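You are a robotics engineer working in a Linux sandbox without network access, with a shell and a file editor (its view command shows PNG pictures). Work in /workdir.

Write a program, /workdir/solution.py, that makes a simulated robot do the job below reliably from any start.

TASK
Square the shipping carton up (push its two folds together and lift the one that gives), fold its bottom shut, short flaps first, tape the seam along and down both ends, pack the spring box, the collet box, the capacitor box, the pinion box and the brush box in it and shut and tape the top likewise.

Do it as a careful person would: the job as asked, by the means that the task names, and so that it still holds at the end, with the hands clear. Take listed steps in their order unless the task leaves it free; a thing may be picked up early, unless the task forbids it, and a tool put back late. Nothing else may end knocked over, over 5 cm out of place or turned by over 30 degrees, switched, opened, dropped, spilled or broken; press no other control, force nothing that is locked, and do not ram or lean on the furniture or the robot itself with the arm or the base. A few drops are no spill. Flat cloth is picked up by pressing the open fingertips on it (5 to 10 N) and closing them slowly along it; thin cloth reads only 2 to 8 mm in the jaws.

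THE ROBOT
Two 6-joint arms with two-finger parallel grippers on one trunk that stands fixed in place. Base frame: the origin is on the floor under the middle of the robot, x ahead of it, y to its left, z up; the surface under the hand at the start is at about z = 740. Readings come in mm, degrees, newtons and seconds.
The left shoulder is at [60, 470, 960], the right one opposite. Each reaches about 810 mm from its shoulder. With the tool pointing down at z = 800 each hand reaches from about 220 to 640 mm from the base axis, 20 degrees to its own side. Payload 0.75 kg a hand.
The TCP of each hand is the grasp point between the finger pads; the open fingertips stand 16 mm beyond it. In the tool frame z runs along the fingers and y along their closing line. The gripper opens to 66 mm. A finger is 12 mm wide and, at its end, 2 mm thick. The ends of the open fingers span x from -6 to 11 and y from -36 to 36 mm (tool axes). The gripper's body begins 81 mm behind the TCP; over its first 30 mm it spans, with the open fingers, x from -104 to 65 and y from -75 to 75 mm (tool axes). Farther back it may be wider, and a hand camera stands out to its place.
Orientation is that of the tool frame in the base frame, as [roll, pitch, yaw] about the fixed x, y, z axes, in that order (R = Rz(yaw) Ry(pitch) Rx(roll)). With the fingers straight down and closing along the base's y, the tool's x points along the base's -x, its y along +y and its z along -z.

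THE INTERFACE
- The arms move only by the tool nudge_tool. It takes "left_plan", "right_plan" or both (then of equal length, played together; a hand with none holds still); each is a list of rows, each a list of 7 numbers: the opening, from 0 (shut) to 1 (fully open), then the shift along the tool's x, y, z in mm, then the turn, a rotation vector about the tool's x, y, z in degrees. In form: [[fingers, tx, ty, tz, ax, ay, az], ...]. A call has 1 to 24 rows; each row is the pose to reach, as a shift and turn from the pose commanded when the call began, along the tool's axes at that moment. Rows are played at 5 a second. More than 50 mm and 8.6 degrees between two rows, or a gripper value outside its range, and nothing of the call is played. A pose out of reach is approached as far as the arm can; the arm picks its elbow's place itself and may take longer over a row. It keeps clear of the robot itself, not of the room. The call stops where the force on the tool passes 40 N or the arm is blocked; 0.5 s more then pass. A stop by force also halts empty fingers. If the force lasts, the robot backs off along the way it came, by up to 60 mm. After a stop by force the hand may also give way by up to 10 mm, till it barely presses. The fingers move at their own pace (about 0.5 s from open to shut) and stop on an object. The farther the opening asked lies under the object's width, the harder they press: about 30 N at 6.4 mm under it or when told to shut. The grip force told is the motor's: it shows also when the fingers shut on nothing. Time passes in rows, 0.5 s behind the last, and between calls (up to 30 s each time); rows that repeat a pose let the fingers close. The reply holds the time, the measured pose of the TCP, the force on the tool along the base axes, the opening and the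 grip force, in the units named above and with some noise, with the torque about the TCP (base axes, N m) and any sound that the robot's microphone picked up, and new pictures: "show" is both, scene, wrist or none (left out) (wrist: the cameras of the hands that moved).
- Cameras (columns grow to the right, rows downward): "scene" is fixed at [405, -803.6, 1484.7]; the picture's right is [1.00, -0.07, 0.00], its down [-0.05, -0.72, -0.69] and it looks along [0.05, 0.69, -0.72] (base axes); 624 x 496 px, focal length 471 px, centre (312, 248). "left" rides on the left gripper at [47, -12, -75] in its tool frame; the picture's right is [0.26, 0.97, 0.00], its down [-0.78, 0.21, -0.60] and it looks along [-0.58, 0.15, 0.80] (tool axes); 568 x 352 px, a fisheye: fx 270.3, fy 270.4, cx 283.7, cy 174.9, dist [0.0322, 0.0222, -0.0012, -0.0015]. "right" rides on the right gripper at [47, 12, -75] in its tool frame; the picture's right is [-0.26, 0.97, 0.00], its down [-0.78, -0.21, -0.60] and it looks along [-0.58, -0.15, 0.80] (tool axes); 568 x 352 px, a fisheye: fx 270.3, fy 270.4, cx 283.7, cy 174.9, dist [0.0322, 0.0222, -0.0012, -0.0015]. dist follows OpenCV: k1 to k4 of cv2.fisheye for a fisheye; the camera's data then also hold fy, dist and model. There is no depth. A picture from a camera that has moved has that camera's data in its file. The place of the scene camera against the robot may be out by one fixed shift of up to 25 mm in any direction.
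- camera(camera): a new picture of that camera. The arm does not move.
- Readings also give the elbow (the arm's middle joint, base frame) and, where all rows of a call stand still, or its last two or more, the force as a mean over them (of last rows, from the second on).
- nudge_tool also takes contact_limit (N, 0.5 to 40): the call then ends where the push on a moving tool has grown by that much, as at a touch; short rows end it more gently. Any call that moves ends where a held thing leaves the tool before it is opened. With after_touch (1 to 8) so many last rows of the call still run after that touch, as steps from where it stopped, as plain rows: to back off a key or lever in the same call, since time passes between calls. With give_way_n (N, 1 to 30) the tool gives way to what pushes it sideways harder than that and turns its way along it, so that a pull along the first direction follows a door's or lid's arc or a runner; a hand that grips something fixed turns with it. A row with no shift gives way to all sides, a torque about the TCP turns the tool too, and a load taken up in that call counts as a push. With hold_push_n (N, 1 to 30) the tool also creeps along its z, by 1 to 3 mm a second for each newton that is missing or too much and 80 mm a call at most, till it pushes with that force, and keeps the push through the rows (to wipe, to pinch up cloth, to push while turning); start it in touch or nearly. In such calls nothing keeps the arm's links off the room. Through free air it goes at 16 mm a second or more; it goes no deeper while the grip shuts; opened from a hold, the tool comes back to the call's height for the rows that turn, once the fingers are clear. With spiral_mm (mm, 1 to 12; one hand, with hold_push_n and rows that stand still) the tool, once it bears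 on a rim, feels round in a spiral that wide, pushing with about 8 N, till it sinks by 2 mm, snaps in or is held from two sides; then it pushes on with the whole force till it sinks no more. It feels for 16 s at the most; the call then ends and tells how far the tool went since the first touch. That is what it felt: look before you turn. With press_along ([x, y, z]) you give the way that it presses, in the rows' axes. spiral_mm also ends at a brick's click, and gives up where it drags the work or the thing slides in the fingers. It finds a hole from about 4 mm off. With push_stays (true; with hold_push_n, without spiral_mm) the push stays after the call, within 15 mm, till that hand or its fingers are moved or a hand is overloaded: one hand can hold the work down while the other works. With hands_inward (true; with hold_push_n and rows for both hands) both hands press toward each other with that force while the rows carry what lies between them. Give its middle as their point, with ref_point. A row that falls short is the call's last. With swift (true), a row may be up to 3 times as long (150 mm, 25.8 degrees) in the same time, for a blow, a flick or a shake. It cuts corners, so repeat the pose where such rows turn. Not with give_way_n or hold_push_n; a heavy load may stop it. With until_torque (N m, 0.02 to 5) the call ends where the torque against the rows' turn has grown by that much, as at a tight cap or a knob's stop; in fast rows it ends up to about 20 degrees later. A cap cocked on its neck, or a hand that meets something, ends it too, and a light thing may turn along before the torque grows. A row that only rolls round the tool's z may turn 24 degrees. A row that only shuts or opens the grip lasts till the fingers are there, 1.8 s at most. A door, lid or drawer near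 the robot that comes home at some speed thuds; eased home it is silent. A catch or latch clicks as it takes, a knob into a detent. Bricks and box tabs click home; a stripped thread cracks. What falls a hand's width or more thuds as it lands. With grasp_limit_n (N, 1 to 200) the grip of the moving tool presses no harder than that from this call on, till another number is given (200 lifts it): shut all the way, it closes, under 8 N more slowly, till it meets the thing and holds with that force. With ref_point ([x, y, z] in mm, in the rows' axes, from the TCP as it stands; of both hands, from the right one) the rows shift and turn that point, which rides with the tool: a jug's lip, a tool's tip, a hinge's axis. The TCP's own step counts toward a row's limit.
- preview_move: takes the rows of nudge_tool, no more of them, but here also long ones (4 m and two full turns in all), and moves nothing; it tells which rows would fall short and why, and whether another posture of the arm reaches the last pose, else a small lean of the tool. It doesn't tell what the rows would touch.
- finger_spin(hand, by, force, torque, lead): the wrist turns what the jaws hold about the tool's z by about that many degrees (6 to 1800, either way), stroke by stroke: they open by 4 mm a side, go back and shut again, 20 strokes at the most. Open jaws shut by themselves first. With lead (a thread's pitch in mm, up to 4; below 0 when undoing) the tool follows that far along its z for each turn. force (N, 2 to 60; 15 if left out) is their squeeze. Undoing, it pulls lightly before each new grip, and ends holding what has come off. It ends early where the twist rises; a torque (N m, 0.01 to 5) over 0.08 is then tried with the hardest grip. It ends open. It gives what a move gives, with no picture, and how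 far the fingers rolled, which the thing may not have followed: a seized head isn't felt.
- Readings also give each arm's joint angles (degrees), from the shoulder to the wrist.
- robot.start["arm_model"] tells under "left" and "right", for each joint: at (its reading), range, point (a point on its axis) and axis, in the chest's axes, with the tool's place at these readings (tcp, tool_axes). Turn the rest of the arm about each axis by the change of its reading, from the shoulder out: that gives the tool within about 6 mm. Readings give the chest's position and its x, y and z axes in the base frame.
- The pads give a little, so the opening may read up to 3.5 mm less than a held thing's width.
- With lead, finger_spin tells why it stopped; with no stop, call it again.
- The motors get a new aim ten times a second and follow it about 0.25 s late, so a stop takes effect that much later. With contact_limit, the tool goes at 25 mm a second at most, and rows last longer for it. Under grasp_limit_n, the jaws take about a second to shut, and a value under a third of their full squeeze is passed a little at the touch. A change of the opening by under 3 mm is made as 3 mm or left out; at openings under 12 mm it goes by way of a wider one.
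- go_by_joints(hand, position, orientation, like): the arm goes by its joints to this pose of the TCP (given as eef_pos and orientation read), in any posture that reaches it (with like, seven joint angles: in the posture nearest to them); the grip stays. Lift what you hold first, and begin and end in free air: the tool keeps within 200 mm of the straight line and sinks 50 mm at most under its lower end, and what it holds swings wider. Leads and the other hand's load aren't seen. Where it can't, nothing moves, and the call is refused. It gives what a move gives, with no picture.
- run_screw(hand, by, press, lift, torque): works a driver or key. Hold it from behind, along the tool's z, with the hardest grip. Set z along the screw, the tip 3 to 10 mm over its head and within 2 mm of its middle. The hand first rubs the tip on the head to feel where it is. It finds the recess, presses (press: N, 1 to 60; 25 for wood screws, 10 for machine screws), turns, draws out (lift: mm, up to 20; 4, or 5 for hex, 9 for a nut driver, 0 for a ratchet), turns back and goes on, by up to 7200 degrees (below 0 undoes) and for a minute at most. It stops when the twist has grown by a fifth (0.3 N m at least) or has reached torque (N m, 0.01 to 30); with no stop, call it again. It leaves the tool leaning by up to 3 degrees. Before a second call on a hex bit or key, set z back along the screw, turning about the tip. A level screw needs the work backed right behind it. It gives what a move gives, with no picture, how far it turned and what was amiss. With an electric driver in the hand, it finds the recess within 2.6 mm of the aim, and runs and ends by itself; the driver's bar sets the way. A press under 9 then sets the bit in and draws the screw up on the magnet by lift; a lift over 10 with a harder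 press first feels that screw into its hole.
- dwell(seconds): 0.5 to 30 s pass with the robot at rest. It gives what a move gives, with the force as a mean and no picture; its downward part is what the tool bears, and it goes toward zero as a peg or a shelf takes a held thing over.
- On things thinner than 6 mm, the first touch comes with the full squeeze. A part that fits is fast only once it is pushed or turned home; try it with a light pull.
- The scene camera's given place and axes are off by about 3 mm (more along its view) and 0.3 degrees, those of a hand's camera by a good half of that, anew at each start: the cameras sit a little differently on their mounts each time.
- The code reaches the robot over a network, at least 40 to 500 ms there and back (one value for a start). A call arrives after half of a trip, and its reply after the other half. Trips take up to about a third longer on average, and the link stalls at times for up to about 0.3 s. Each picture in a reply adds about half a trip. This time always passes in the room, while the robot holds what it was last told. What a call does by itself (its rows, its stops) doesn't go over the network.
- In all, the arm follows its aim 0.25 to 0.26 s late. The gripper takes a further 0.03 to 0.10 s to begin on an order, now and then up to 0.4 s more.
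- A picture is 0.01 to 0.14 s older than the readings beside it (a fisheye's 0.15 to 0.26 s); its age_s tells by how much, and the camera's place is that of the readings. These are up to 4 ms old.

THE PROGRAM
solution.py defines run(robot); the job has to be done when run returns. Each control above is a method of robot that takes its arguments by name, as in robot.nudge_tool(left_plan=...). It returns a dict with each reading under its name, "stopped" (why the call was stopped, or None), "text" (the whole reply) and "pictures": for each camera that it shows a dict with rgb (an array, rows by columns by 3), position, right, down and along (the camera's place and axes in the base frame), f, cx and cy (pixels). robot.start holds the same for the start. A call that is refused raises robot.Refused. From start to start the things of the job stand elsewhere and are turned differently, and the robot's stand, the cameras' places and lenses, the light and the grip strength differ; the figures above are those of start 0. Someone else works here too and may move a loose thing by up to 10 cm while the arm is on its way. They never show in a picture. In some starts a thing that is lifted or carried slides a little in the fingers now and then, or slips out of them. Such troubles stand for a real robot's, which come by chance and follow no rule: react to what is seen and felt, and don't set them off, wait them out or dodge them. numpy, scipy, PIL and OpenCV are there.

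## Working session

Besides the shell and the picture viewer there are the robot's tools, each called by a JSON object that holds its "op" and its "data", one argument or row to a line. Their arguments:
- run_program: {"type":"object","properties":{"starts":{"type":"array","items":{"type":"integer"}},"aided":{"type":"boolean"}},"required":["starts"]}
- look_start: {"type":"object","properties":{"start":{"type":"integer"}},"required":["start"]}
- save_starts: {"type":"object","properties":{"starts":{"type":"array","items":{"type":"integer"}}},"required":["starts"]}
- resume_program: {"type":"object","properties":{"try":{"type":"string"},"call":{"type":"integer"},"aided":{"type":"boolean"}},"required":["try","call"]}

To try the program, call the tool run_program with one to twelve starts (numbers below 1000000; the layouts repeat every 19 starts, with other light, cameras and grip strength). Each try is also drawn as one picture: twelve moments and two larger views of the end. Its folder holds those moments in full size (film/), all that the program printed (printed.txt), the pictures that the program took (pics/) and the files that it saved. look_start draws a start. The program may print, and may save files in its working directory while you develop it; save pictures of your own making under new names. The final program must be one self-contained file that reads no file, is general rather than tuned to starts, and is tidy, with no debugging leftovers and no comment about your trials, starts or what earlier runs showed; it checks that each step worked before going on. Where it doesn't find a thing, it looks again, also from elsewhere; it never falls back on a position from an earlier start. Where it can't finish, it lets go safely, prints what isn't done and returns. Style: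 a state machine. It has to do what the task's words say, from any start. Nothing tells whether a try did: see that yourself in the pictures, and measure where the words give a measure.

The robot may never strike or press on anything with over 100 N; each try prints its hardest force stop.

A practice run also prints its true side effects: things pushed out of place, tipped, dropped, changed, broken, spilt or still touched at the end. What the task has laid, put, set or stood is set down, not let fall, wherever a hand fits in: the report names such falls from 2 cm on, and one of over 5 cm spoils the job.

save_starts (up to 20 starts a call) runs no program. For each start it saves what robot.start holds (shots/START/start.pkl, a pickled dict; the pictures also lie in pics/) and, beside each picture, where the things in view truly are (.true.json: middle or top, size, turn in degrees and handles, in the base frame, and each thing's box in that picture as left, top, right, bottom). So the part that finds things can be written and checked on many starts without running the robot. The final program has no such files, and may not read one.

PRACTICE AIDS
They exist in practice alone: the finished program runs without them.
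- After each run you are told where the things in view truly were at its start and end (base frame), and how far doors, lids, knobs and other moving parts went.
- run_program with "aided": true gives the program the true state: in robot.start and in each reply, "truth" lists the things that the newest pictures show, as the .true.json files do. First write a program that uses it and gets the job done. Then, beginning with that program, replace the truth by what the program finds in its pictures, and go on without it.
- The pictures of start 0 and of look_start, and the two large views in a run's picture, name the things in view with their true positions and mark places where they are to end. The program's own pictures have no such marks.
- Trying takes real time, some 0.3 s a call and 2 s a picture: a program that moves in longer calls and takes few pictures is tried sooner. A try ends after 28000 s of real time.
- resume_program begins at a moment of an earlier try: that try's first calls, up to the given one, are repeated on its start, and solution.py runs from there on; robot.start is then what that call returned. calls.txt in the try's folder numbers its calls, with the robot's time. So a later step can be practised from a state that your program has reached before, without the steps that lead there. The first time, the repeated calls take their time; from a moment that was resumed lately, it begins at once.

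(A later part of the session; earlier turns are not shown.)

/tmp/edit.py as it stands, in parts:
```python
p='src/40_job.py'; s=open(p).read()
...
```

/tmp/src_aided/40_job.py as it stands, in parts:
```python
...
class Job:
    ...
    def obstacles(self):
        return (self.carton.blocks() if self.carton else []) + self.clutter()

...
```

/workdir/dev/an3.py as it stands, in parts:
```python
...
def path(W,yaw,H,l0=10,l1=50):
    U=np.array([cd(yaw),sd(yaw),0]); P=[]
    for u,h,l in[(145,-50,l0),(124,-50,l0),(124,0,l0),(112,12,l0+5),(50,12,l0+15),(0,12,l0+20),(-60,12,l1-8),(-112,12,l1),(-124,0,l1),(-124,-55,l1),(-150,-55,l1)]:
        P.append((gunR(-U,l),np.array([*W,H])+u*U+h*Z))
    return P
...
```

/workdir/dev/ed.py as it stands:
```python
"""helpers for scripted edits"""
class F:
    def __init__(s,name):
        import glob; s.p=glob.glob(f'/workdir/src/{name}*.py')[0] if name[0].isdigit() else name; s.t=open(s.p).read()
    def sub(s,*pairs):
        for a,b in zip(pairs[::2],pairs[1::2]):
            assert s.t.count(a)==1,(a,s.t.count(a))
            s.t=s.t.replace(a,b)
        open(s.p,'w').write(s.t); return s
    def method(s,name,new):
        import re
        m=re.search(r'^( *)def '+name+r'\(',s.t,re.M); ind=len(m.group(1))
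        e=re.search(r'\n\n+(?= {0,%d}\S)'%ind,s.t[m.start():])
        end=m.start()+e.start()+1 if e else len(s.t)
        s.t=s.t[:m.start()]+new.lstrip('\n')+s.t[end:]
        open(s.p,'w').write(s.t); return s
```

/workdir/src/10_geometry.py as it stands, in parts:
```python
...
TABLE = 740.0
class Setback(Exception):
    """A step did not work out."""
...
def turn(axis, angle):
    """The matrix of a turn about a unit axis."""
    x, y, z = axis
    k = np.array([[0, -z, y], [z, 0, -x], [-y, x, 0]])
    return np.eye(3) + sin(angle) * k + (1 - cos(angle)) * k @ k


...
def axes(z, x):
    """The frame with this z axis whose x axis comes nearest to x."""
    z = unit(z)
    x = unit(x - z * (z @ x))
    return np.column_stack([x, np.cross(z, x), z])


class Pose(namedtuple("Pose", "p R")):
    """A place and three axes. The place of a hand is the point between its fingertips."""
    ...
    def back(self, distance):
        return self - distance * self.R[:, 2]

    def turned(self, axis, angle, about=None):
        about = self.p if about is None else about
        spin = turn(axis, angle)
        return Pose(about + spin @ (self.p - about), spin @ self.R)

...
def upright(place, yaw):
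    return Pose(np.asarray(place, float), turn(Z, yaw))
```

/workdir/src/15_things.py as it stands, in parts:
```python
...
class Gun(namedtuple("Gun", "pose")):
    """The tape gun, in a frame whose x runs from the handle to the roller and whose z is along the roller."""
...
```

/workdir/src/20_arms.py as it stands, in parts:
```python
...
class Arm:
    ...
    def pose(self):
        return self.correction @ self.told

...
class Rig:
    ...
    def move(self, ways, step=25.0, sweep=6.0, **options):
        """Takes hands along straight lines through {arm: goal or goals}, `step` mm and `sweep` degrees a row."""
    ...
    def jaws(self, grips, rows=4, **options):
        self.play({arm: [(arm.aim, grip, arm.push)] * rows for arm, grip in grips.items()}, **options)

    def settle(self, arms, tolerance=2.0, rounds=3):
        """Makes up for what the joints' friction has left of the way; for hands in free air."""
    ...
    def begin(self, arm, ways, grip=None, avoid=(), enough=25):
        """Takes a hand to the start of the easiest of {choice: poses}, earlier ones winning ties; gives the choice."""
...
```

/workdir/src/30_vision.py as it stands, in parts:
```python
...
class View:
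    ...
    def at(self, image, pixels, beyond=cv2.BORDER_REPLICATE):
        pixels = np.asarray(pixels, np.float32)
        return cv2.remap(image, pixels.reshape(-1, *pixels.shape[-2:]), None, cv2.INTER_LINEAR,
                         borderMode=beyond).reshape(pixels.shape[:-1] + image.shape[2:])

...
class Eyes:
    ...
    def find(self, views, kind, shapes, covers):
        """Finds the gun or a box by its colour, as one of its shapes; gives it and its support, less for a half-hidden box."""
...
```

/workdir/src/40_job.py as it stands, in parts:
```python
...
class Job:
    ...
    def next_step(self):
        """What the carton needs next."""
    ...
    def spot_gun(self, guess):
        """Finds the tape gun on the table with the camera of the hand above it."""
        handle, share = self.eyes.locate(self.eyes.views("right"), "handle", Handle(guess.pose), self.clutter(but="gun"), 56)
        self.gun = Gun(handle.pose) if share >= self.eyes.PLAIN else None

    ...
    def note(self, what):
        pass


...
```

View /workdir/runs/143_start3047/film.png

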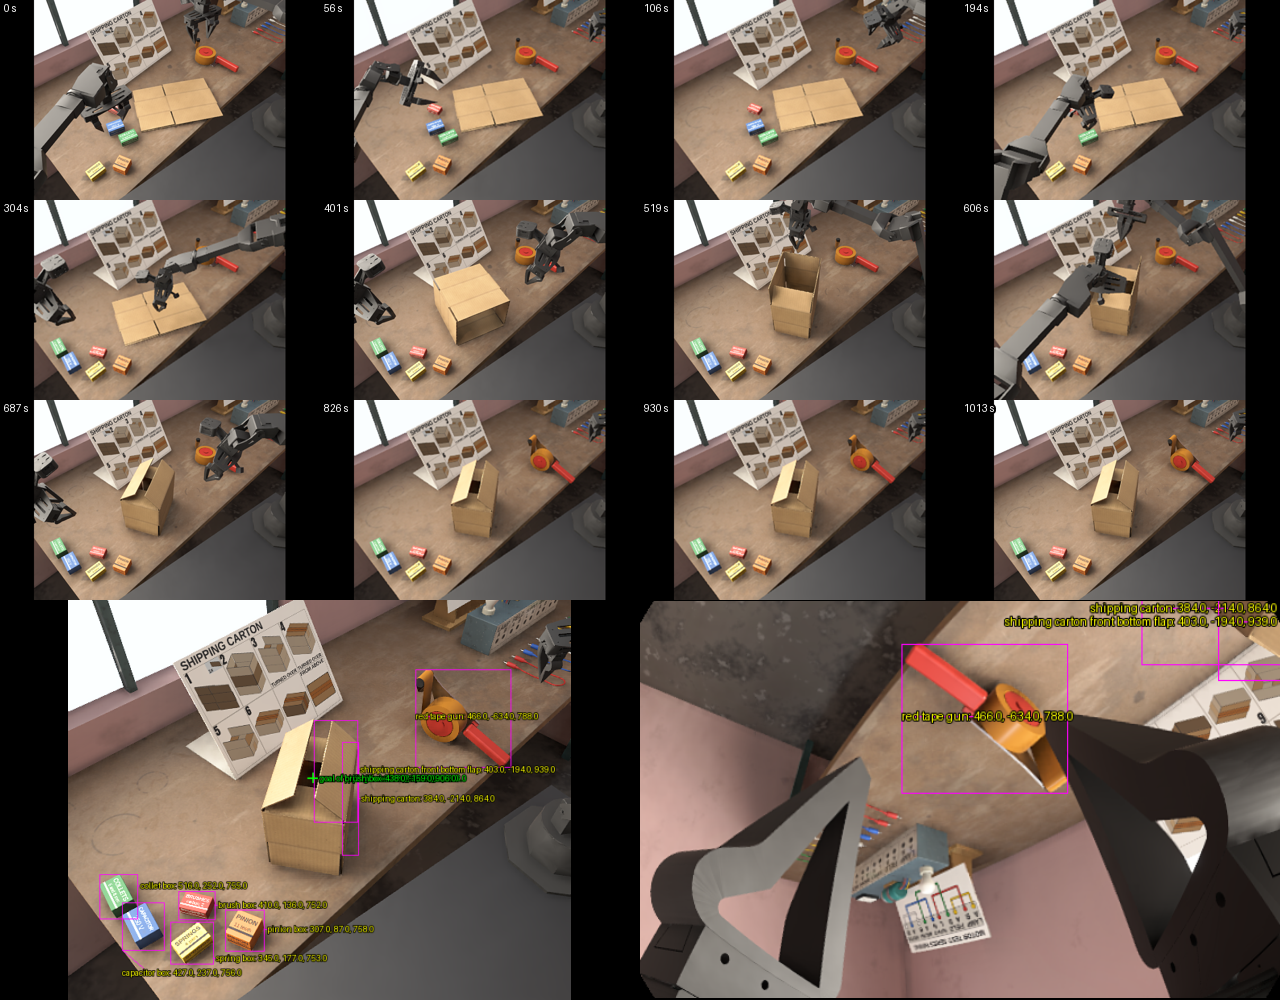

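```bash
cd /workdir && grep -n -i "gun" src/*.py | grep -v "^src/15" | cut -c1-170 | head -70; grep -n "def locate" -A34 src/*.py | cut -d- -f3- | cut -c1-140; grep -n "def find_gun" -A26 src/*.py | cut -d- -f3- | cut -c1-140; ls runs/143_start3047/pics | sort -n | grep png | tail -40 | head -12 | tr '\n' ' '; awk '$2>660 && $2<740' runs/143_start3047/calls.txt | tr '\n' ';'
```

```text
src/30_vision.py:111:            elif kind == "gun":
src/30_vision.py:205:    """The share of a thing's outline that the views confirm. A scrap counts for little, the gun's handle for half."""
src/30_vision.py:207:    parts = [outline & (block == 0), outline & (block > 0)] if kind == "gun" else [outline]
src/30_vision.py:418:        """Finds the gun or a box by its colour, as one of its shapes; gives it and its support, less for a half-hidden box."""
src/30_vision.py:420:        colour, radius, turns = ("tape", 63, range(-180, 180, 12)) if kind == "gun" else (kind, 21, range(0, 180, 15))
src/30_vision.py:426:                    hidden = 0 if kind == "gun" else min((~view.shows(view.project(thing.footprint()))).sum() for view in views)
src/30_vision.py:474:    def held_gun(self, views, hold, covers):
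src/30_vision.py:475:        """The hand's pose in the frame of the gun that it holds, and the support for it."""
src/30_vision.py:479:                return Gun(hand @ Pose(x[:3], from_vector(x[3:] + pivot * Y)) @ hold.inverse())
src/30_vision.py:481:            gun = fit(views, "gun", make, [6, 0.5, 6, 0.3, 10, 0.3], (20, 14, 10, 7, 5, 3, 3), covers)
src/30_vision.py:482:            results.append((gun.pose.inverse() @ hand, support(views, "gun", gun, covers)))
src/40_job.py:47:        self.gun = self.gun_home = self.gun_hold = None
src/40_job.py:75:        if self.gun_hold is not None:
src/40_job.py:76:            return self.tape if not self.guesses and self.next_step() == self.tape else self.put_gun
src/40_job.py:79:        if self.gun is None or self.missing():
src/40_job.py:82:        return self.take_gun if step == self.tape or self.gun_misplaced() else step
src/40_job.py:125:                if self.gun_hold is not None:
src/40_job.py:126:                    self.gun = None
src/40_job.py:127:                    self.hold_gun(None)
src/40_job.py:134:        for step in [self.put_back] * bool(self.held) + [self.put_gun] * (self.gun_hold is not None) + [self.retreat]:
src/40_job.py:139:        undone += ["the top is not shut and taped"] * (self.taped < 2) or ["the tape gun is not back in its place"]
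src/40_job.py:146:        return blocks + (self.gun.bulk() if self.gun and self.gun_hold is None and but != "gun" else [])
src/40_job.py:157:        """What may hide the carton: the loose things, and the tape gun in the hand."""
src/40_job.py:158:        return self.clutter() + ([] if self.gun_hold is None else Gun(self.right.pose @ self.gun_hold.inverse()).bulk())
src/40_job.py:170:        """The flat carton at the nearest place where both hands reach its folds, clear of the tape gun."""
src/40_job.py:174:        while pose.p[1] < -70 and min(gap(block, pose.at([275, 0, 0])) for block in self.gun.bulk()) < 55:
src/40_job.py:218:        """Looks for the tape gun and the boxes whose places are not known, each time from elsewhere."""
src/40_job.py:226:        if self.gun is None:
src/40_job.py:227:            gun, share = self.eyes.find(views, "gun", [Gun(upright([0, 0, TABLE + Gun.ON_SIDE], 0))], self.rig.obstacles())
src/40_job.py:229:                raise Setback("the tape gun is not in sight")
src/40_job.py:230:            self.gun = gun
src/40_job.py:899:    def hold_gun(self, hold):
src/40_job.py:900:        """Notes how the hand lies in the gun's frame, or that it has let go."""
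src/40_job.py:901:        arm, self.gun_hold = self.right, hold
src/40_job.py:905:            arm.load, arm.contact = (Gun.WEIGHT, hold.local([20, 0, 0])), hold.local(Gun.ROLLER)
src/40_job.py:906:            arm.cargo = np.column_stack([hold.local(Gun.BALLS[:, :3]), Gun.BALLS[:, 3]])
src/40_job.py:908:    def gun_misplaced(self):
src/40_job.py:909:        return self.gun_home is not None and astray(self.gun, self.gun_home, 35, 20)
src/40_job.py:911:    def spot_gun(self, guess):
src/40_job.py:912:        """Finds the tape gun on the table with the camera of the hand above it."""
src/40_job.py:913:        handle, share = self.eyes.locate(self.eyes.views("right"), "handle", Handle(guess.pose), self.clutter(but="gun"), 56)
src/40_job.py:914:        self.gun = Gun(handle.pose) if share >= self.eyes.PLAIN else None
src/40_job.py:916:    def take_gun(self):
src/40_job.py:917:        """Takes the tape gun by its handle; it tips about its nose till the handle rests against the hand."""
src/40_job.py:918:        rig, arm, known = self.rig, self.right, self.gun
src/40_job.py:919:        hand, lift = known.pose @ Gun.grip(72), 190 * Z + 45 * known.pose.R[:, 0]
src/40_job.py:921:        misplaced = self.gun_misplaced()
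src/40_job.py:922:        self.spot_gun(known)
src/40_job.py:923:        if self.gun is None or astray(self.gun, known, 30, 12):
src/40_job.py:924:            self.gun_home = self.gun_home if misplaced else None
src/40_job.py:925:            raise Setback("the tape gun is not where it was")
src/40_job.py:926:        self.gun_home = self.gun_home or self.gun
src/40_job.py:927:        hand, self.gun = self.gun.pose @ Gun.grip(72), None
src/40_job.py:932:        rig.jaws({arm: 0.0}, 8, grasp_limit_n=max(22 - 3 * self.tries["take_gun"], 12))
src/40_job.py:935:            raise Setback("the fingers have missed the tape gun's handle")
src/40_job.py:936:        self.hold_gun(Gun.grip(34) + 5 * X)
src/40_job.py:941:        """The goal that brings the gun's roller to a place in the lid's frame."""
src/40_job.py:944:        gun = Pose(lid.at(place + self.seam_shift) - attitude @ Gun.ROLLER, attitude)
src/40_job.py:945:        return Goal(gun @ self.gun_hold, 0.0, lid.R @ push)
src/40_job.py:967:        places = np.linspace(start, end, int(norm(np.subtract(end, start)) / 40) + 2) + Gun.ROLLER_RADIUS * normal
src/40_job.py:1008:        hold, share = self.eyes.held_gun(self.eyes.views("scene", "left"), self.gun_hold, self.carton.blocks())
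src/40_job.py:1010:            self.hold_gun(hold)
src/40_job.py:1011:        if self.gun_hold.angle_to(Gun.grip(34)) > 16:
src/40_job.py:1012:            self.put_gun()
src/40_job.py:1013:            raise Setback("the tape gun has not tipped against the hand")
src/40_job.py:1042:    def put_gun(self):
src/40_job.py:1043:        """Lays the tape gun down where it was found."""
src/40_job.py:1045:        down = self.gun_home.pose @ Gun.grip(72)
src/40_job.py:1050:        self.hold_gun(None)
src/40_job.py:1051:        self.gun = self.gun_home

        """Finds a thing at or round the place where it is expected; gives it and its support."""
        best = self.refine(views, kind, guess, covers)
        for option in search(views, kind, guess, radius, turns) if best[1] < self.SURE else []:
            best = max(best, self.refine(views, kind, option, covers), key=lambda result: result[1])
            if best[1] >= self.SURE:
                break
        return best

    def carton(self, views, guesses, covers):
        """Finds the carton as the guess that suits the views best, trying every bend of each flap; gives it and its support."""
        def worth(carton):
            surprise = min(ramp(np.abs(np.subtract(carton.bends, guess.bends)), 6, 30).sum() for guess in guesses)
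            return merit(views, carton, covers) - 6 * surprise

        def swept(carton):
            for flap in (1, 3, 0, 2) if carton.shear > 14 and not carton.lying else ():
                if carton.bends[flap] != 90 and (flap % 2 or max(carton.bends[1:4:2]) < 35):
                    bends = np.arange(-92.0, 61 if flap % 2 else 101, 8)
                    carton = max([carton] + [carton.bent([flap], bend) for bend in bends], key=worth)
            return self.refine(views, "carton", carton, covers, (7, 5, 3, 3))

        results = [swept(self.refine(views, "carton", guess, covers)[0]) for guess in guesses]
        for guess in guesses:
            if max(results, key=lambda result: worth(result[0]))[1] < self.PLAIN:
                results.append(swept(self.locate(views, "carton", guess, covers)[0]))
        return max(results, key=lambda result: worth(result[0]))

    def free_places(self, views, covers):
        """Places for a box: well inside the table's front and left edges, and clear of what is neither table nor known."""
        grid = np.mgrid[150:680:5, -450:600:5, TABLE:TABLE + 1].transpose(3, 1, 2, 0)[0]
        points, covers = grid.reshape(-1, 3), [Block(block.pose, block.half + 6) for block in covers]
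        votes, steps, options = np.full(len(points), -0.05), np.arange(-800, 900, 5), []
        for view in views:
            pixels = view.project(points)
238_left.png 239_right.png 243_scene.png 244_left.png 245_right.png 254_scene.png 255_left.png 256_right.png 259_scene.png 260_left.png 261_right.png 280_scene.png 237 670.2 s dwell;238 674.3 s nudge_tool;239 680.0 s nudge_tool;240 683.6 s nudge_tool;241 686.8 s nudge_tool;242 687.2 s camera;243 687.7 s camera;244 688.2 s camera;245 695.5 s nudge_tool;246 697.6 s nudge_tool;247 702.7 s nudge_tool;248 704.4 s nudge_tool;249 704.8 s camera;250 705.3 s camera;251 705.9 s camera;252 709.4 s nudge_tool;253 711.2 s nudge_tool;254 713.7 s nudge_tool;255 715.8 s nudge_tool;256 717.9 s nudge_tool;257 721.8 s nudge_tool;258 723.5 s nudge_tool;259 728.8 s nudge_tool;260 730.9 s nudge_tool;261 731.3 s camera;262 731.9 s camera;263 732.5 s camera;
```

```bash
cd /workdir && sed -n 68,150p src/40_job.py; sed -n 215,250p src/40_job.py; sed -n 1040,1056p src/40_job.py; sed -n 106,118p src/30_vision.py; sed -n 415,432p src/30_vision.py; grep -n "^def search" -A26 src/30_vision.py | cut -d- -f2-; grep -n "def refine" -A22 src/30_vision.py | cut -d- -f2-; grep -n "^def astray" -A6 src/*.py | cut -d- -f3-; cat dev/v.py | head -40
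```

```text
        print("The carton is packed, shut and taped.")

    def decide(self):
        if self.carton is None:
            return self.survey
        if self.held:
            return self.put_back
        if self.gun_hold is not None:
            return self.tape if not self.guesses and self.next_step() == self.tape else self.put_gun
        if self.guesses:
            return self.inspect
        if self.gun is None or self.missing():
            return self.seek
        step = self.next_step()
        return self.take_gun if step == self.tape or self.gun_misplaced() else step

    def next_step(self):
        """What the carton needs next."""
        carton = self.carton
        short, long = min(carton.bends[0:4:2]), min(carton.bends[1:4:2])
        if self.taped == 2:
            return None
        if carton.lying and carton.shear < 14:
            if self.tries["stuck"] < 4 and any(map(self.in_the_way, self.boxes.items())):
                return self.clear
            return self.slide if carton.shear < 6 and astray(carton, self.at_opening(), 22, 7) else self.open_up
        if self.taped == 1 and not carton.has_bottom:
            return self.swing if astray(carton, self.at_turning(), 25, 10) else self.turn_over
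        if self.fresh_tape and not carton.lying:
            return self.check_tape
        leeway = np.array((25, 10) if long > 40 else (35, 14)) / (1 + self.tries["reach"])
        if carton.lying or astray(carton, self.at_work(), *leeway):
            return self.place
        if carton.shear < 81:
            return self.square_up
        if long > 40:
            return self.tape
        if self.taped and self.boxes:
            return self.splay if max(carton.bends[1:4:2]) > -35 else self.pack
        if short > 80 or max(carton.bends[1:4:2]) > 25:
            return self.fold_long
        return self.crease_short if short < 18 else self.fold_short

    def retreat(self):
        """Stops pushing, lets go of the carton and takes the free hands away; notes a load that is gone."""
        rig = self.rig
        laden = [arm for arm in rig.arms if len(arm.cargo)]
        low = [arm for arm in rig.arms if arm.pose.p[2] < TABLE + 230 and arm not in laden]
        if low:
            with suppress(Setback, rig.robot.Refused):
                rig.move({arm: arm.pose for arm in low})
                rig.jaws({arm: (arm.opening + 14) / 66 for arm in low})
                rig.move({arm: [arm.pose.back(30), arm.pose.back(30) + 110 * Z] for arm in low}, step=15)
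        for arm in laden:
            with suppress(Setback, rig.robot.Refused):
                rig.move({arm: arm.pose + np.clip(TABLE + 330 - arm.pose.p[2], 0, 110) * Z}, step=15)
            if arm.opening < 12:
                if self.gun_hold is not None:
                    self.gun = None
                    self.hold_gun(None)
                self.held, arm.cargo = None, np.zeros((0, 4))
        for arm in [arm for arm in rig.arms[::-1] if not len(arm.cargo)]:
            with suppress(Setback, rig.robot.Refused):
                self.park(arm)

    def give_up(self, name):
        for step in [self.put_back] * bool(self.held) + [self.put_gun] * (self.gun_hold is not None) + [self.retreat]:
            with suppress(Setback, self.rig.robot.Refused):
                step()
        undone = ["the bottom is not shut and taped"] * (self.taped < 1)
        undone += [f"the {box} box is not packed" for box in BOXES if box not in self.packed]
        undone += ["the top is not shut and taped"] * (self.taped < 2) or ["the tape gun is not back in its place"]
        print(f"Giving up at '{name}':", "; ".join(undone) + ".")

    def clutter(self, but=None):
        """The loose things on the table and in the carton."""
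        blocks = [box.blocks()[0] for name, box in self.boxes.items() if name != but]
        blocks += [Block(self.carton.pose @ block.pose, block.half) for block in self.load]
        return blocks + (self.gun.bulk() if self.gun and self.gun_hold is None and but != "gun" else [])

    def missing(self):
        return [name for name in BOXES if name not in self.boxes and name not in self.packed]

        self.carton = eyes.calibrate(scene, carton, shots, eyes.PLAIN - 0.12 * min(again, 2))

    def seek(self):
        """Looks for the tape gun and the boxes whose places are not known, each time from elsewhere."""
        self.park(*self.rig.arms)
        views = self.eyes.views("scene")
        look = self.tries["seek"] - 1 + self.tries["stuck"] + sum(self.tries["lost", name] // 2 for name in self.missing())
        for arm in self.rig.arms:
            place, target, roll = self.TOUR[arm.name][look % 4]
            self.peer(arm, place, (*target, TABLE), roll)
        views += self.eyes.views("left", "right")
        if self.gun is None:
            gun, share = self.eyes.find(views, "gun", [Gun(upright([0, 0, TABLE + Gun.ON_SIDE], 0))], self.rig.obstacles())
            if share < self.eyes.FAINT:
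                raise Setback("the tape gun is not in sight")
            self.gun = gun
        for name in self.missing():
            box, share = self.eyes.find(views, name, Box.shapes(name), self.rig.obstacles())
            if share >= (self.eyes.FAINT if self.tries["seek"] > 1 else self.eyes.PLAIN) and not self.within(box.pose.p):
                self.boxes[name] = box
            elif self.within(self.carton.pose.p):
                self.look_inside(name)
        if self.missing():
            raise Setback("a box is not in sight")
        if len(self.places) < 100:
            self.places = self.eyes.free_places(views, self.rig.obstacles())
        del self.tries["seek"]

    def look_inside(self, name):
        """Looks for a box in the carton. One that has fallen in is to be packed anew, if a grip fits it."""
        self.park(self.left)
        views, middle = [], self.carton.pose
        for place, target in (([15, -75, 260], [0, 30, -20]), ([-15, 15, 250], [0, -20, -20])):
            self.peer(self.right, middle.at(place), middle.at(target))
            views += self.eyes.views("right")
        box, share = self.eyes.find(views, name, Box.shapes(name, TABLE + 6) + Box.shapes(name, TABLE + 36), self.rig.obstacles())
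        self.done()

    def put_gun(self):
        """Lays the tape gun down where it was found."""
        rig, arm = self.rig, self.right
        down = self.gun_home.pose @ Gun.grip(72)
        self.park(self.left)
        rig.begin(arm, {0: [down + 190 * Z, down]})
        rig.move({arm: down + 3 * Z}, step=8)
        self.note("down")
        self.hold_gun(None)
        self.gun = self.gun_home
        rig.move({arm: down}, step=5)
        rig.jaws({arm: 0.8})
        rig.move({arm: down.back(110)}, step=15)
        self.spot_gun(self.gun_home)

        """How much each pixel has the colour of a kind of thing: 0 for not at all, 1 or more for plainly."""
        if kind not in self.tints:
            chroma = self.chroma - self.table
            if kind == "carton":
                tint = ramp(chroma @ [-0.5, 1], 0.01, 0.13) * ramp(chroma[..., 0], -0.4, -0.25)
            elif kind == "gun":
                tint = np.maximum(self.tint("handle"), self.tint("tape hue"))
            elif kind in BOXES:
                tint = np.maximum(self.tint(kind + " hue"), self.tint("glare"))
            elif kind in ("table", "glare"):
                unlike = np.linalg.norm(chroma, axis=2)
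                light = self.light - np.median(self.light[unlike <= max(0.05, unlike.min())])
                if kind == "table":
        return all(verdicts) and len(verdicts) > 0.75 * len(path)

    def find(self, views, kind, shapes, covers):
        """Finds the gun or a box by its colour, as one of its shapes; gives it and its support, less for a half-hidden box."""
        best = None, 0.0
        colour, radius, turns = ("tape", 63, range(-180, 180, 12)) if kind == "gun" else (kind, 21, range(0, 180, 15))
        for shape in shapes:
            patches = spots(views, colour, shape.pose.p[2], covers)
            for place in [place for place in patches if all(gap(block, place) > 5 for block in covers)][:8]:
                for option in search(views, kind, shape.moved(Pose(place, shape.pose.R)), radius, turns, 2):
                    thing, share = self.refine(views, kind, option, covers, (7, 5, 3, 3))
                    hidden = 0 if kind == "gun" else min((~view.shows(view.project(thing.footprint()))).sum() for view in views)
                    best = max(best, (thing, share - 0.15 * (hidden + (shape is not shapes[0]))), key=lambda result: result[1])
                if best[1] >= self.SURE:
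                    return best
            if best[1] >= self.PLAIN:
                break
        return best
259:def search(views, kind, thing, radius, turns, count=3):
    """Slides and turns a thing over the table; gives it at the few places where its outline suits the views best."""
    stride = 12 if kind == "carton" else 7
    steps = np.arange(-radius, radius + 1, stride)
    shifts = np.array(list(itertools.product(steps, steps, [0])), float)
    scores, turned = np.zeros((len(turns), len(shifts))), [thing.moved(thing.pose.turned(Z, angle)) for angle in turns]
    for view in views:
        blur = np.clip(0.6 * stride * view.focal[0] / norm(thing.pose.p - view.pose.p), 1.5, 7)
        tint = cv2.GaussianBlur(np.minimum(view.tint(kind), 1), (0, 0), blur)
        for score, option in zip(scores, turned):
            blocks = option.blocks()
            edges = edges_in(view, kind, blocks, masked=False)
            some = np.flatnonzero(edges.outline)[::edges.outline.sum() // 50 + 1]
            if len(some):
                pixels = view.project(places(blocks, edges.block[some], edges.local[some]) + shifts[:, None])
                inside, outside = (view.at(tint, pixels + side * 1.3 * blur * edges.normal[some]) for side in (-1, 1))
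                score += ((inside - outside) * view.shows(pixels)).mean(1)
    found = []
    for _ in range(count):
        angle, place = np.unravel_index(scores.argmax(), scores.shape)
        found.append(turned[angle].moved(turned[angle].pose + shifts[place]))
        scores[np.ix_(np.abs(np.array(turns) - turns[angle]) < 20, np.linalg.norm(shifts - shifts[place], axis=1) < 30)] = -9
    return found


def spots(views, kind, height, covers=()):
    """Where patches of a thing's colour lie if they are at that height and not part of a cover, the largest first."""
330:    def refine(self, views, kind, guess, covers=(), reaches=(14, 10, 7, 5, 3, 3)):
        """Fits a thing that rests on the table, starting from a guess; gives it and its support."""
        spread, free = [25, 25, 12], []
        if kind == "carton" and guess.shear > 10:
            free = [flap for flap in range(4) if guess.bends[flap] != 90]
            spread += [0.7 if 90 in guess.bends else 12] + [4 if guess.lying else 15] * len(free)

        def make(x):
            thing = slid(guess, x)
            if len(x) > 3:
                bends = np.array(guess.bends)
                bends[free] += x[4:]
                thing = Carton(thing.pose, guess.shear + x[3], tuple(bends))
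                thing = thing.settled() if thing.lying else thing
            return thing

        starts = [view.x for view in views]
        thing = fit(views, kind, make, spread, reaches, covers)
        share = support(views, kind, thing, covers)
        for view, start in zip(views, starts):
            view.adjust(start)
        return thing, share

src/40_job.py:29:def astray(thing, other, distance, angle):
    return norm(thing.pose.p - other.pose.p) > distance or thing.pose.angle_to(other.pose) > angle


class Job:
    """The state machine. A state does one step; `decide` names the next from what has been seen and felt since."""

"""offline vision helpers"""
import sys,glob,pickle,json,time
exec(compile(''.join(open(f).read() for f in sorted(glob.glob('/workdir/src/*.py'))),'src','exec'))
np.set_printoptions(suppress=True, precision=1, linewidth=200)
def truth(s):
    T={}
    for c in('scene','left','right'):
        for t in json.load(open(f'/workdir/shots/{s}/pics/000_{c}.true.json'))['things']: T[t['name']]=t
    return T
def overlay(view,rgb,things,s=2,covers=()):
    im=cv2.resize(np.ascontiguousarray(rgb[:,:,::-1]),None,fx=s,fy=s,interpolation=cv2.INTER_CUBIC)
    m=cv2.resize(view.clear,None,fx=s,fy=s,interpolation=cv2.INTER_NEAREST)<0.5
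    im[m]=im[m]*0.8+np.array([35,0,20])
    for kind,thing in things:
        e=edges_in(view,kind,thing.blocks(),covers)
        ok=contrasts(view,kind,e,2).max(1)>0.3
        for p,o,k in zip(e.pixel,e.outline,ok):
            cv2.circle(im,(((p+0.5)*s-0.5)*16).astype(int),18,((0,255,0) if o else (255,160,0)) if k else ((0,0,255) if o else (255,0,255)),-1,cv2.LINE_AA,4)
    return im
I=upright(np.zeros(3),0)
def sheet(ims,cols,name='/tmp/m.png',scale=1.0):
    h,w=max(i.shape[0] for i in ims),max(i.shape[1] for i in ims)
    ims=[cv2.copyMakeBorder(i,0,h-i.shape[0],0,w-i.shape[1],cv2.BORDER_CONSTANT) for i in ims]
    while len(ims)%cols: ims.append(ims[0]*0)
    o=np.vstack([np.hstack(ims[i:i+cols]) for i in range(0,len(ims),cols)])
    cv2.imwrite(name,cv2.resize(o,None,fx=scale,fy=scale,interpolation=cv2.INTER_AREA))
class Plain(namedtuple('Plain','pose half')):
    def blocks(s): return [Block(s.pose,s.half)]
def flat_truth(T):
    t=T['shipping carton']; R=axes(-turn(Z,t['yaw'])@Y,heading(t['yaw']))
    return Carton(Pose(np.array(t['centre'])+R@[75,4.6,0],R),2.0,(0.0,)*8)
h=open('/workdir/dev/harness.py').read(); exec(h[h.index('def true_carton'):h.index('class Dev')])
def unplain(v):
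    if isinstance(v,tuple) and v and isinstance(v[0],str): return globals()[v[0]](*[unplain(u) for u in v[1:]])
    if isinstance(v,dict): return {k:unplain(u) for k,u in v.items()}
    return [unplain(u) for u in v] if isinstance(v,list) else v
class Rec: pass
def load(f):
    r=Rec(); r.__dict__=pickle.load(open(f,'rb')); r.n=int(f[-8:-4]); r.name=f.split('/')[-2]+':%d'%r.n
    for k in('carton','guesses','boxes','gun','gun_hold','scene'): setattr(r,k,unplain(getattr(r,k)))
```

```bash
cd /workdir && cat dev/build.py; grep -n "^class Pose" -A62 src/*.py | cut -d- -f3- | grep -E "def |\"\"\"|return" ; grep -n "^def axes" -A6 src/*.py | cut -d- -f3-; grep -n "^def upright" -A4 src/*.py | cut -d- -f3-; grep -n "^def from_vector" -A4 src/*.py | cut -d- -f3-; grep -n "    def begin" -A8 src/*.py | cut -d- -f3-;  grep -n "    def move" -A6 src/*.py | cut -d- -f3-; grep -n "^Goal\|^class Goal" -A3 src/*.py | cut -d: -f3-; grep -n "def withdraw" -A12 src/*.py | cut -d- -f3-
```

```text
"""build.py [final] | build.py dev [key=value ...]   keys: resume=RUN:STATE[#n] stop=STATE truth=0/1"""
import sys,glob,pickle,os
src=''.join(open(f).read() for f in sorted(glob.glob('/workdir/src/*.py')))
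a=sys.argv[1:]
if a and a[0]=='dev':
    cfg=dict(x.split('=',1) for x in a[1:])
    if 'resume' in cfg:
        run,name=cfg['resume'].split(':'); run=glob.glob(f'/workdir/runs/{run}*')[0]
        fs=sorted(glob.glob(f'{run}/ck_*_{name}.pkl')) or sorted(glob.glob(f'{run}/ck_{name}_*.pkl'))
        cfg['resume']=fs[int(cfg.get('nth',0))]; print('try',run[9:],'call',int(os.path.basename(cfg['resume']).split('_')[1]))
    src+='\n\nCFG = '+repr(cfg)+'\n'+open('/workdir/dev/harness.py').read()
    if cfg.get('at','').startswith('exp'): src+='\n'+open('/workdir/dev/exp.py').read()
else:
    import re
    src=re.sub(r'^ *self\.note\(.*\n','',src,flags=re.M).replace('\n    def note(self, what):\n        pass\n','')
    assert 'note(' not in src and 'CFG' not in src
open('/workdir/solution.py','w').write(src)
compile(src,'solution.py','exec')
    """A place and three axes. The place of a hand is the point between its fingertips."""
    def __add__(self, shift):
        return Pose(self.p + shift, self.R)
    def __sub__(self, shift):
        return Pose(self.p - shift, self.R)
    def __matmul__(self, other):
        return Pose(self.at(other.p), self.R @ other.R)
    def at(self, local):
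        return self.p + np.asarray(local, float) @ self.R.T
    def local(self, points):
        return (np.asarray(points, float) - self.p) @ self.R
    def inverse(self):
        return Pose(-self.p @ self.R, self.R.T)
    def back(self, distance):
        return self - distance * self.R[:, 2]
    def turned(self, axis, angle, about=None):
        return Pose(about + spin @ (self.p - about), spin @ self.R)
    def rolled(self, angle):
        return self.turned(self.R[:, 2], angle)
    def toward(self, other, share):
        return Pose(self.p + share * (other.p - self.p), self.R @ from_vector(share * to_vector(self.R.T @ other.R)))
    def angle_to(self, other):
        return norm(to_vector(self.R.T @ other.R))
def gap(block, points):
    """How far points lie outside a block."""
    return np.linalg.norm(np.maximum(outside, 0), axis=-1) + np.minimum(outside.max(-1), 0)
def upright(place, yaw):
    return Pose(np.asarray(place, float), turn(Z, yaw))
src/10_geometry.py:77:def axes(z, x):
    """The frame with this z axis whose x axis comes nearest to x."""
    z = unit(z)
    x = unit(x - z * (z @ x))
    return np.column_stack([x, np.cross(z, x), z])


src/10_geometry.py:132:def upright(place, yaw):
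    return Pose(np.asarray(place, float), turn(Z, yaw))
src/10_geometry.py:69:def from_vector(v):
    return Rotation.from_rotvec(v, degrees=True).as_matrix()


def to_vector(matrix):
src/20_arms.py:357:    def begin(self, arm, ways, grip=None, avoid=(), enough=25):
        """Takes a hand to the start of the easiest of {choice: poses}, earlier ones winning ties; gives the choice."""
        rated = {choice: arm.ease(poses, avoid) for choice, poses in ways.items()}
        choice = max(rated, key=lambda c: min(rated[c], enough))
        if rated[choice] < -8:
            raise Unreachable(f"the {arm.name} arm finds no way to do that there")
        self.travel(arm, ways[choice][0], grip)
        return choice
src/15_things.py:39:    def moved(self, pose):
        return self._replace(pose=pose)

    def sheared(self, shear):
        """The carton at another shear, with its right wall where it is."""
        other = self._replace(shear=float(shear))
        return other.moved(other.pose + self.wall(self.RIGHT).p - other.wall(self.RIGHT).p)

src/15_things.py:84:    def moved(self, pose):
        return self._replace(pose=pose)

    def blocks(self):
        return [Block(self.pose, self.size / 2)]

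    def footprint(self):

src/15_things.py:112:    def moved(self, pose):
        return self._replace(pose=pose)

    def blocks(self):
        """The coloured parts: the handle, and the roll as eight slices."""
        roll = [Block(self.pose @ upright([37, 11, 2], 22.5 * i), np.array([51.0, 10.1, 24])) for i in range(8)]
        return [Block(self.pose @ upright([-89.5, -15.5, 1], 0), np.array([64.0, 10, 18]))] + roll

src/20_arms.py:234:    def move(self, ways, step=25.0, sweep=6.0, **options):
        """Takes hands along straight lines through {arm: goal or goals}, `step` mm and `sweep` degrees a row."""
        ways = {arm: [g if isinstance(g, Goal) else Goal(g) for g in (way if isinstance(way, list) else [way])]
                for arm, way in ways.items()}
        legs = max(len(way) for way in ways.values())
        last = {arm: Goal(arm.target, arm.grip, arm.push) for arm in ways}
        tracks = {arm: [] for arm in ways}
Goal = namedtuple("Goal", "pose grip push", defaults=(None, NO_PUSH))
src/20_arms.py-6-
src/20_arms.py-7-
```

```bash
cd /workdir && python - <<'E'
import sys; sys.path.insert(0,'/workdir/dev')
from ed import F
F('15').sub('''    def moved(self, pose):
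        return self._replace(pose=pose)

    def blocks(self):
        """The coloured parts''','''    @classmethod
    def shapes(cls):
        """The gun on its side, and standing on its roll and the end of its handle."""
        return [cls(upright([0, 0, TABLE + cls.ON_SIDE], 0)), cls(Pose((TABLE + 48) * Z, turn(Y, -20.5) @ turn(X, -90)))]

    @property
    def standing(self):
        return self.pose.R[2, 2] < 0.5

    def moved(self, pose):
        return self._replace(pose=pose)

    def leaning(self):
        """The way of a hand that holds the standing gun's handle and leans it over the rim of its roll."""
        hand, rim = self.pose @ Pose(np.array([-75.0, -5, 1]), axes(Y, X)), self.pose.at([19, 59, -24])
        return [hand.turned(np.cross(self.pose.R[:, 2], Z), angle, rim) for angle in range(0, 56, 11)]

    def blocks(self):
        """The coloured parts''')
F('40').sub('''            gun, share = self.eyes.find(views, "gun", [Gun(upright([0, 0, TABLE + Gun.ON_SIDE], 0))], self.rig.obstacles())
''','''            shapes = Gun.shapes() if self.tries["take_gun"] else Gun.shapes()[:1]
            found = [self.eyes.find(views, "gun", [shape], self.rig.obstacles()) for shape in shapes]
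            gun, share = max(found, key=lambda result: result[1])
            self.note([(g and g.pose.p.round(), round(s, 2)) for g, s in found])
''','''        step = self.next_step()
        return self.take_gun if''','''        if self.gun.standing:
            return self.lay_gun
        step = self.next_step()
        return self.take_gun if''','''    def take_gun(self):
''','''    def lay_gun(self):
        """Lays the tape gun on its side again where it has landed on its roll."""
        rig, arm, way = self.rig, self.right, self.gun.leaning()
        rig.begin(arm, {0: [way[0].back(100), *way]}, 1.0)
        self.spot_gun(self.gun)
        if self.gun is None:
            raise Setback("the tape gun is not where it was")
        way, self.gun = self.gun.leaning(), None
        rig.move({arm: way[0].back(50)})
        rig.settle([arm])
        rig.move({arm: way[0]}, step=12)
        rig.jaws({arm: 0.0}, 8, grasp_limit_n=30)
        self.note(("gripped", arm.opening))
        if not 28 < arm.opening < 44:
            raise Setback("the fingers have missed the tape gun's handle")
        rig.move({arm: way[1:]}, step=5, sweep=3)
        self.note("leaned")
        rig.jaws({arm: 0.8}, grasp_limit_n=200)
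        rig.move({arm: [way[-1].back(70), way[-1].back(70) + 120 * Z]}, step=10)

    def take_gun(self):
''')
E
sed -n 36,68p src/40_job.py; sed -n '/def survey/,/def seek/p' src/40_job.py; sed -n '/^class Eyes/,/def refine/p' src/30_vision.py; sed -n '/def calibrate/,/^    def [a-z_]*(self, views/p' src/30_vision.py | head -40; sed -n '/^def true_carton/,$p' dev/harness.py | head -110; grep -n "^def slid" -A4 src/30_vision.py
```

```text
    WORK, WORK_YAW = np.array([445.0, -160.0]), -45.0
    PARKED = np.array([-25, -45, 120, 0, 85, 0.0])
    TRIES = {"clear": 14, "pack": 12, "seek": 8, "place": 7, "slide": 7}

    def __init__(self, robot):
        self.rig = Rig(robot)
        self.left, self.right = self.rig.arms
        self.sides = {self.left: -1, self.right: 1}
        self.eyes = Eyes(self.rig)
        self.rig.obstacles = lambda: self.clutter() + (self.carton.blocks() if self.carton else [])
        self.carton, self.guesses, self.places = None, [], []
        self.gun = self.gun_home = self.gun_hold = None
        self.boxes, self.packed, self.load, self.held = {}, set(), [], None
        self.taped, self.fresh_tape, self.seam_shift = 0, False, np.zeros(3)
        self.tries, self.repeats = Counter(), 0

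    def run(self):
        while state := self.decide():
            name = state.__name__
            self.tries[name] += 1
            if self.tries[name] > self.TRIES.get(name, 5):
                return self.give_up(name)
            if state != self.inspect:
                self.repeats = max(self.tries[name] - 2, 0)
            self.note(state)
            try:
                state()
            except (Setback, ValueError, self.rig.robot.Refused) as setback:
                print(f"{name}: {setback}")
                self.tries["reach"] += isinstance(setback, Unreachable)
                self.retreat()
        self.retreat()
        print("The carton is packed, shut and taped.")
    def survey(self):
        """Finds the flat carton, and the errors of cameras and arms from how the hands see it."""
        rig, eyes, again = self.rig, self.eyes, self.tries["survey"] - 1
        for arm in rig.arms:
            rig.travel(arm, self.PARKED + [-20 * (again % 3), 0, -15 * (again % 2), 0, 0, 0], grip=1.0)
        scene, = eyes.views("scene")
        eyes.balance([scene], ())
        flat = Carton(upright([460, -220, TABLE + 6.6], -80) @ Pose(np.zeros(3), turn(X, 90)), 2.0, (0.0,) * 8)
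        carton, share = eyes.locate([scene], "carton", flat, radius=240, turns=range(-48, 49, 8))
        if share < eyes.FAINT:
            raise Setback("the flat carton is not in sight")
        eyes.balance([scene], carton.blocks())
        shots = {arm: [] for arm in rig.arms}
        for arm, side in self.sides.items():
            for x, y, z, roll in self.CALIBRATION:
                self.peer(arm, (x, -125 - side * (y + 125), z + 15 * again), carton.pose.p + 50 * Y * (side < 0), roll)
                shots[arm].append((arm.joints, eyes.views(arm.name)[0]))
            self.park(arm)
        if astray(eyes.locate(eyes.views("scene"), "carton", carton)[0], carton, 6, 2):
            raise Setback("the carton has moved")
        self.carton = eyes.calibrate(scene, carton, shots, eyes.PLAIN - 0.12 * min(again, 2))

    def seek(self):
class Eyes:
    """Takes pictures and finds the things in them."""

    SURE, PLAIN, FAINT = 0.9, 0.8, 0.6

    def __init__(self, rig):
        self.rig = rig
        self.arms = {arm.name: arm for arm in rig.arms}
        self.scene_place = np.array(rig.robot.start["pictures"]["scene"]["position"], float)
        self.scene_correction = upright(np.zeros(3), 0)
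        self.table = {name: np.array([0.18, 0.15]) for name in ("scene", "left", "right")}

    def views(self, *names):
        views = []
        for name in names:
            picture = self.rig.call("camera", camera=name)["pictures"][name]
            view = View(name, picture, self.arms[name].correction if name in self.arms else self.scene_correction, self.rig.arms)
            view.table = self.table[name]
            views.append(view)
        return views

    def balance(self, views, covers):
        """Learns the table's colour as one camera shows it; the table is less yellow than a carton on it."""
        chroma = np.vstack([view.table_chroma(covers) for view in views])
        if len(chroma) > 100:
            yellow = chroma @ [-0.5, 1]
            self.table[views[0].name] = np.median(chroma[yellow <= np.percentile(yellow, 80 if covers else 55)], 0)
        for view in views:
            view.table, view.tints = self.table[view.name], {}

    def refine(self, views, kind, guess, covers=(), reaches=(14, 10, 7, 5, 3, 3)):
    def calibrate(self, scene, carton, shots, least):
        """Finds the errors of the scene camera and of the arms from views of the flat carton: {arm: [(joints, view)]}."""
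        scene.spread = np.array([0.1, 0.1, 12, 0.15, 0.15, 0.05])
        carton = fit([scene], "carton", partial(slid, carton), [25, 25, 12], (7, 5, 3, 3))
        for arm, taken in shots.items():
            self.balance([view for _, view in taken], carton.blocks())
        shots = {arm: [shot for shot in taken if self.register(shot[1], carton) > least] for arm, taken in shots.items()}
        if min(len(taken) for taken in shots.values()) < 4:
            raise Setback("the hand cameras do not show the carton well")
        spread = np.r_[12, 12, np.tile([1, 0.7, 0.8, 2.5, 2.5, 3, 4, 4, 3], 2)]

        def misses(x):
            rows = [x / spread]
            for (arm, taken), errors in zip(shots.items(), x[2:].reshape(2, 9)):
                for joints, view in taken:
                    camera = (arm.forward(joints + errors[:6]) + errors[6:]) @ arm.forward(joints).inverse() @ view.given
                    error = camera @ view.pose.inverse()
                    rows += [(error.at(carton.pose.p) - carton.pose.p - [x[0], x[1], 0]) / 1.5, to_vector(error.R) / 0.5]
            return np.concatenate(rows)

        x = optimize.least_squares(misses, np.zeros(len(spread)), loss="soft_l1", f_scale=2).x
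        for arm, errors in zip(shots, x[2:].reshape(2, 9)):
            arm.calibrate(errors[:6], errors[6:])
        shift = np.r_[x[:2], 0]
        self.scene_correction = (scene.pose + shift) @ scene.given.inverse() @ self.scene_correction
        return carton.moved(carton.pose + shift)

    def held_gun(self, views, hold, covers):
def true_carton(T, expected):
    g = lambda n: T.get('shipping carton' + n)
    def fit(shear):
        c = Carton(Pose(np.zeros(3), np.eye(3)), shear, (0.0,) * 8); A, B = [], []
        for i, n in enumerate([' right', ' back', ' left', ' front']):
            w = g(n + ' wall' if i < 3 else '')
            if w: A.append(c.wall(i).p); B.append(w['centre'])
            for j, e in enumerate([' bottom flap', ' top flap']):
                if g(n + e):
                    f = c.flap(i + 4 * j); A += [f.p, f.at([60, 0, 0])]; B += [g(n + e)['pivot'], np.array(g(n + e)['pivot']) + 60 * np.array(g(n + e)['axis'])]
        A, B = np.array(A), np.array(B); R = Rotation.align_vectors(B - B.mean(0), A - A.mean(0))[0].as_matrix(); p = B.mean(0) - R @ A.mean(0)
        return np.abs(A @ R.T + p - B).mean(), R, p
    if sum('carton' in n and 'inside' not in n for n in T) < 2: raise KeyError
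    lw = g(' left wall') or g(' right wall')
    shear = lw['now'] if lw else optimize.minimize_scalar(lambda a: fit(a)[0], bounds=(1, 140)).x
    err, R, p = fit(shear)
    if err > 2: print('TRUTH FIT', err)
    names = [' right', ' back', ' left', ' front']; ends = [' bottom flap', ' top flap']
    if R[2, 2] < -0.7 or R[2, 2] < 0.5 and expected and R[:, 2] @ expected.pose.R[:, 2] < -0.5:
        R = R @ turn(X, 180); shear = 180 - shear; names = [' right', ' front', ' left', ' back']; ends = ends[::-1]
    old = expected.bends if expected else (0.0,) * 8
    return Carton(Pose(p, R), shear, tuple(g(n + e)['now'] if g(n + e) else old[4 * j + i] for j, e in enumerate(ends) for i, n in enumerate(names)))
def show(c):
    tilt = np.degrees(np.arccos(np.clip(abs(c.pose.R[2]).max(), 0, 1)))
    return f"C{c.pose.p.round().astype(int)} y{c.yaw:.0f} t{tilt:.0f} w{c.shear:.0f} b" + '/'.join(f'{b:.0f}' for b in c.bends[:4])
class Dev:
    T, gauge, depth, job, state, n0, t0 = {}, np.zeros(3), 0, None, '', 0, time.time()
def truth_of(rep): return {t['name']: t for t in rep.get('truth', [])}
def true_gun(T, guess):
    t = T['red tape gun']; c, h = np.array(t['centre']), np.array(t['handles'][0])
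    return Pose(c + Dev.gauge, axes(h - c, guess.R[:, 1]) @ axes(np.array([-94., -17, 0]), Y).T)
def gauged(T, expected):
    c = true_carton(T, expected); return c.moved(c.pose + Dev.gauge)
def versus(kind, thing, share):
    T = Dev.T
    if thing is None: return f'{kind} none'
    try:
        if kind == 'carton':
            c = gauged(T, thing)
            return f"{share:.2f} d{(thing.pose.p - c.pose.p).round().astype(int)} y{wrap(thing.yaw - c.yaw, 180):.0f} w{thing.shear - c.shear:.0f} b" + '/'.join(f'{a - b:.0f}' for a, b in zip(thing.bends[:4], c.bends)) + '  ' + show(c)
        t = T['red tape gun' if kind == 'gun' else kind + ' box']
        return f"{kind[:3]} {share:.2f} d{(thing.pose.p - t['centre'] - Dev.gauge).round().astype(int)} y{wrap(azimuth(thing.pose.R[:, 0]) - t['yaw'], 360 if kind == 'gun' else 90):.0f}"
    except Exception as e: return f'{kind[:3]} {share:.2f} at {thing.pose.p.round()} ?'
def logged(name, text):
    inner = getattr(Eyes, name)
    def f(s, *a, **k):
        Dev.depth += 1; t = time.process_time()
        try: r = inner(s, *a, **k)
        finally: Dev.depth -= 1
        if not Dev.depth: print(f'   {name}', text(s, a, r), f'{time.process_time() - t:.0f}s' * (time.process_time() - t > 3))
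        return r
    setattr(Eyes, name, f)
def log_held(s, a, r):
    hand = s.rig.right.pose; out = f'{r[1]:.2f} hold{r[0].p.round()} s{azimuth([r[0].R[0, 2], -r[0].R[2, 2]]):.0f}'
    if 'red tape gun' in Dev.T:
        g = hand @ r[0].inverse(); out += f' roller error {g.R.T @ (g.at(Gun.ROLLER) - true_gun(Dev.T, g).at(Gun.ROLLER))}'
    return out
def log_calibrate(s, a, r):
    if 'shipping carton' in Dev.flat: Dev.gauge = r.pose.p - true_carton(Dev.flat, r).pose.p
    return f'gauge {Dev.gauge} ' + ' '.join(f'{x.offsets} {x.base}' for x in s.rig.arms)
logged('carton', lambda s, a, r: versus('carton', *r))
for _n in ('locate', 'find', 'refine'): logged(_n, lambda s, a, r: versus(a[1], *r))
logged('free_places', lambda s, a, r: f'{len(r)} {r.min(0)[:2]} {r.max(0)[:2]}')
logged('held_gun', log_held); logged('calibrate', log_calibrate); logged('tape_is_whole', lambda s, a, r: r)
def plain(v):
    if isinstance(v, (Pose, Carton, Box, Gun)): return (type(v).__name__, *[plain(u) for u in v])
    if isinstance(v, dict): return {k: plain(u) for k, u in v.items()}
    return [plain(u) for u in v] if isinstance(v, list) else v
def views(s, *names):
    out, pics, T = [], {}, {}
    for name in names:
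        rep = s.rig.call('camera', camera=name); pics[name] = picture = dict(rep['pictures'][name]); T.update(truth_of(rep))
        view = View(name, picture, s.arms[name].correction if name in s.arms else s.scene_correction, s.rig.arms)
        view.table = s.table[name]; out.append(view)
    Dev.T = T = {**truth_of(s.rig.robot.last), **T}; job = Dev.job
    if Dev.state == 'survey': Dev.flat = {**getattr(Dev, 'flat', {}), **T}
    if CFG.get('rec', '1') == '1':
        for p in pics.values(): p['rgb'] = cv2.imencode('.png', np.asarray(p['rgb'])[:, :, ::-1])[1].tobytes()
        pickle.dump(dict(state=Dev.state, caller=sys._getframe(1).f_code.co_name, pics=pics, truth=T, gauge=Dev.gauge, table=s.table, scene=plain(s.scene_correction),
                         last={k: v for k, v in s.rig.robot.last.items() if k not in ('pictures', 'truth', 'text')}, calib=[(a.offsets, a.base) for a in s.rig.arms],
                         **{k: plain(getattr(job, k)) for k in ('carton', 'guesses', 'boxes', 'gun', 'gun_hold', 'taped')}), open(f'rec_{s.rig.robot.n:04d}.pkl', 'wb'))
    return out
Eyes.views = views
class Stop(BaseException): pass
def note(job, what):
    rig = job.rig
    if callable(what):
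        Dev.state = name = what.__name__; job.tries[name] -= 1; save(job, name); job.tries[name] += 1
        if name != 'inspect': print(f"== #{rig.robot.n} t={rig.robot.last['clock']:.0f} r={time.time() - Dev.t0:.0f} {name}")
        if name == CFG.get('stop') and rig.robot.n > Dev.n0:
            Dev.stops = getattr(Dev, 'stops', 0) + 1
            if Dev.stops > int(CFG.get('after', 0)): raise Stop
        return
    out = f'#{rig.robot.n} {what} '
    out += ' '.join(f"{a.name[0]}{(a.pose.p - a.target.p).round().astype(int)}o{a.opening:.0f}" for a in rig.arms if np.abs(a.aim - job.PARKED).max() > 1 and a.name[0] in CFG.get('arms', 'lr'))
    T = truth_of(rig.robot.last)
    try: c = gauged(T, job.carton); out += ' ' + show(c) * (show(c) != getattr(Dev, 'shown', '')); Dev.shown = show(c)
    except Exception as e: c = None
    if job.gun_hold is not None and c and 'red tape gun' in T:
        g = c.lid.inverse() @ true_gun(T, job.right.pose @ job.gun_hold.inverse())
        out += f" roller{g.at(Gun.ROLLER).round().astype(int)} lean{azimuth([-g.R[2, 0], g.R[0, 0]]):.0f}"
        h = (c.lid @ g).inverse() @ job.right.pose; out += f" hold{h.p.round().astype(int)} s{azimuth([h.R[0, 2], -h.R[2, 2]]):.0f}"
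    if isinstance(what, tuple) and what[1:2] and str(what[1]) + ' box' in T and c and what[0] == 'down':
        t = T[what[1] + ' box']; out += f" box{c.pose.local(t['centre'] + Dev.gauge).round().astype(int)} y{wrap(t['yaw'] - c.yaw, 90):.0f} t{t.get('tilt')}"
    for name in CFG.get('snap', '').split(',') if CFG.get('snap') and Dev.state in CFG.get('snapin', Dev.state) else []:
        cv2.imwrite(f'snap_{rig.robot.n:04d}_{name}.png', np.asarray(rig.call('camera', camera=name)['pictures'][name]['rgb'])[:, :, ::-1])
    print(out, *[h[:40] for h in rig.robot.heard]); rig.robot.heard.clear()
Job.note = note
_play = Rig.play; PLAYS = open('plays.txt', 'w', buffering=1)
def play(s, tracks, **o):
218:def slid(thing, x):
219-    """The thing shifted over the table by the first two numbers and turned by the third."""
220-    return thing.moved(thing.pose.turned(Z, x[2]) + [x[0], x[1], 0])
221-
222-
```

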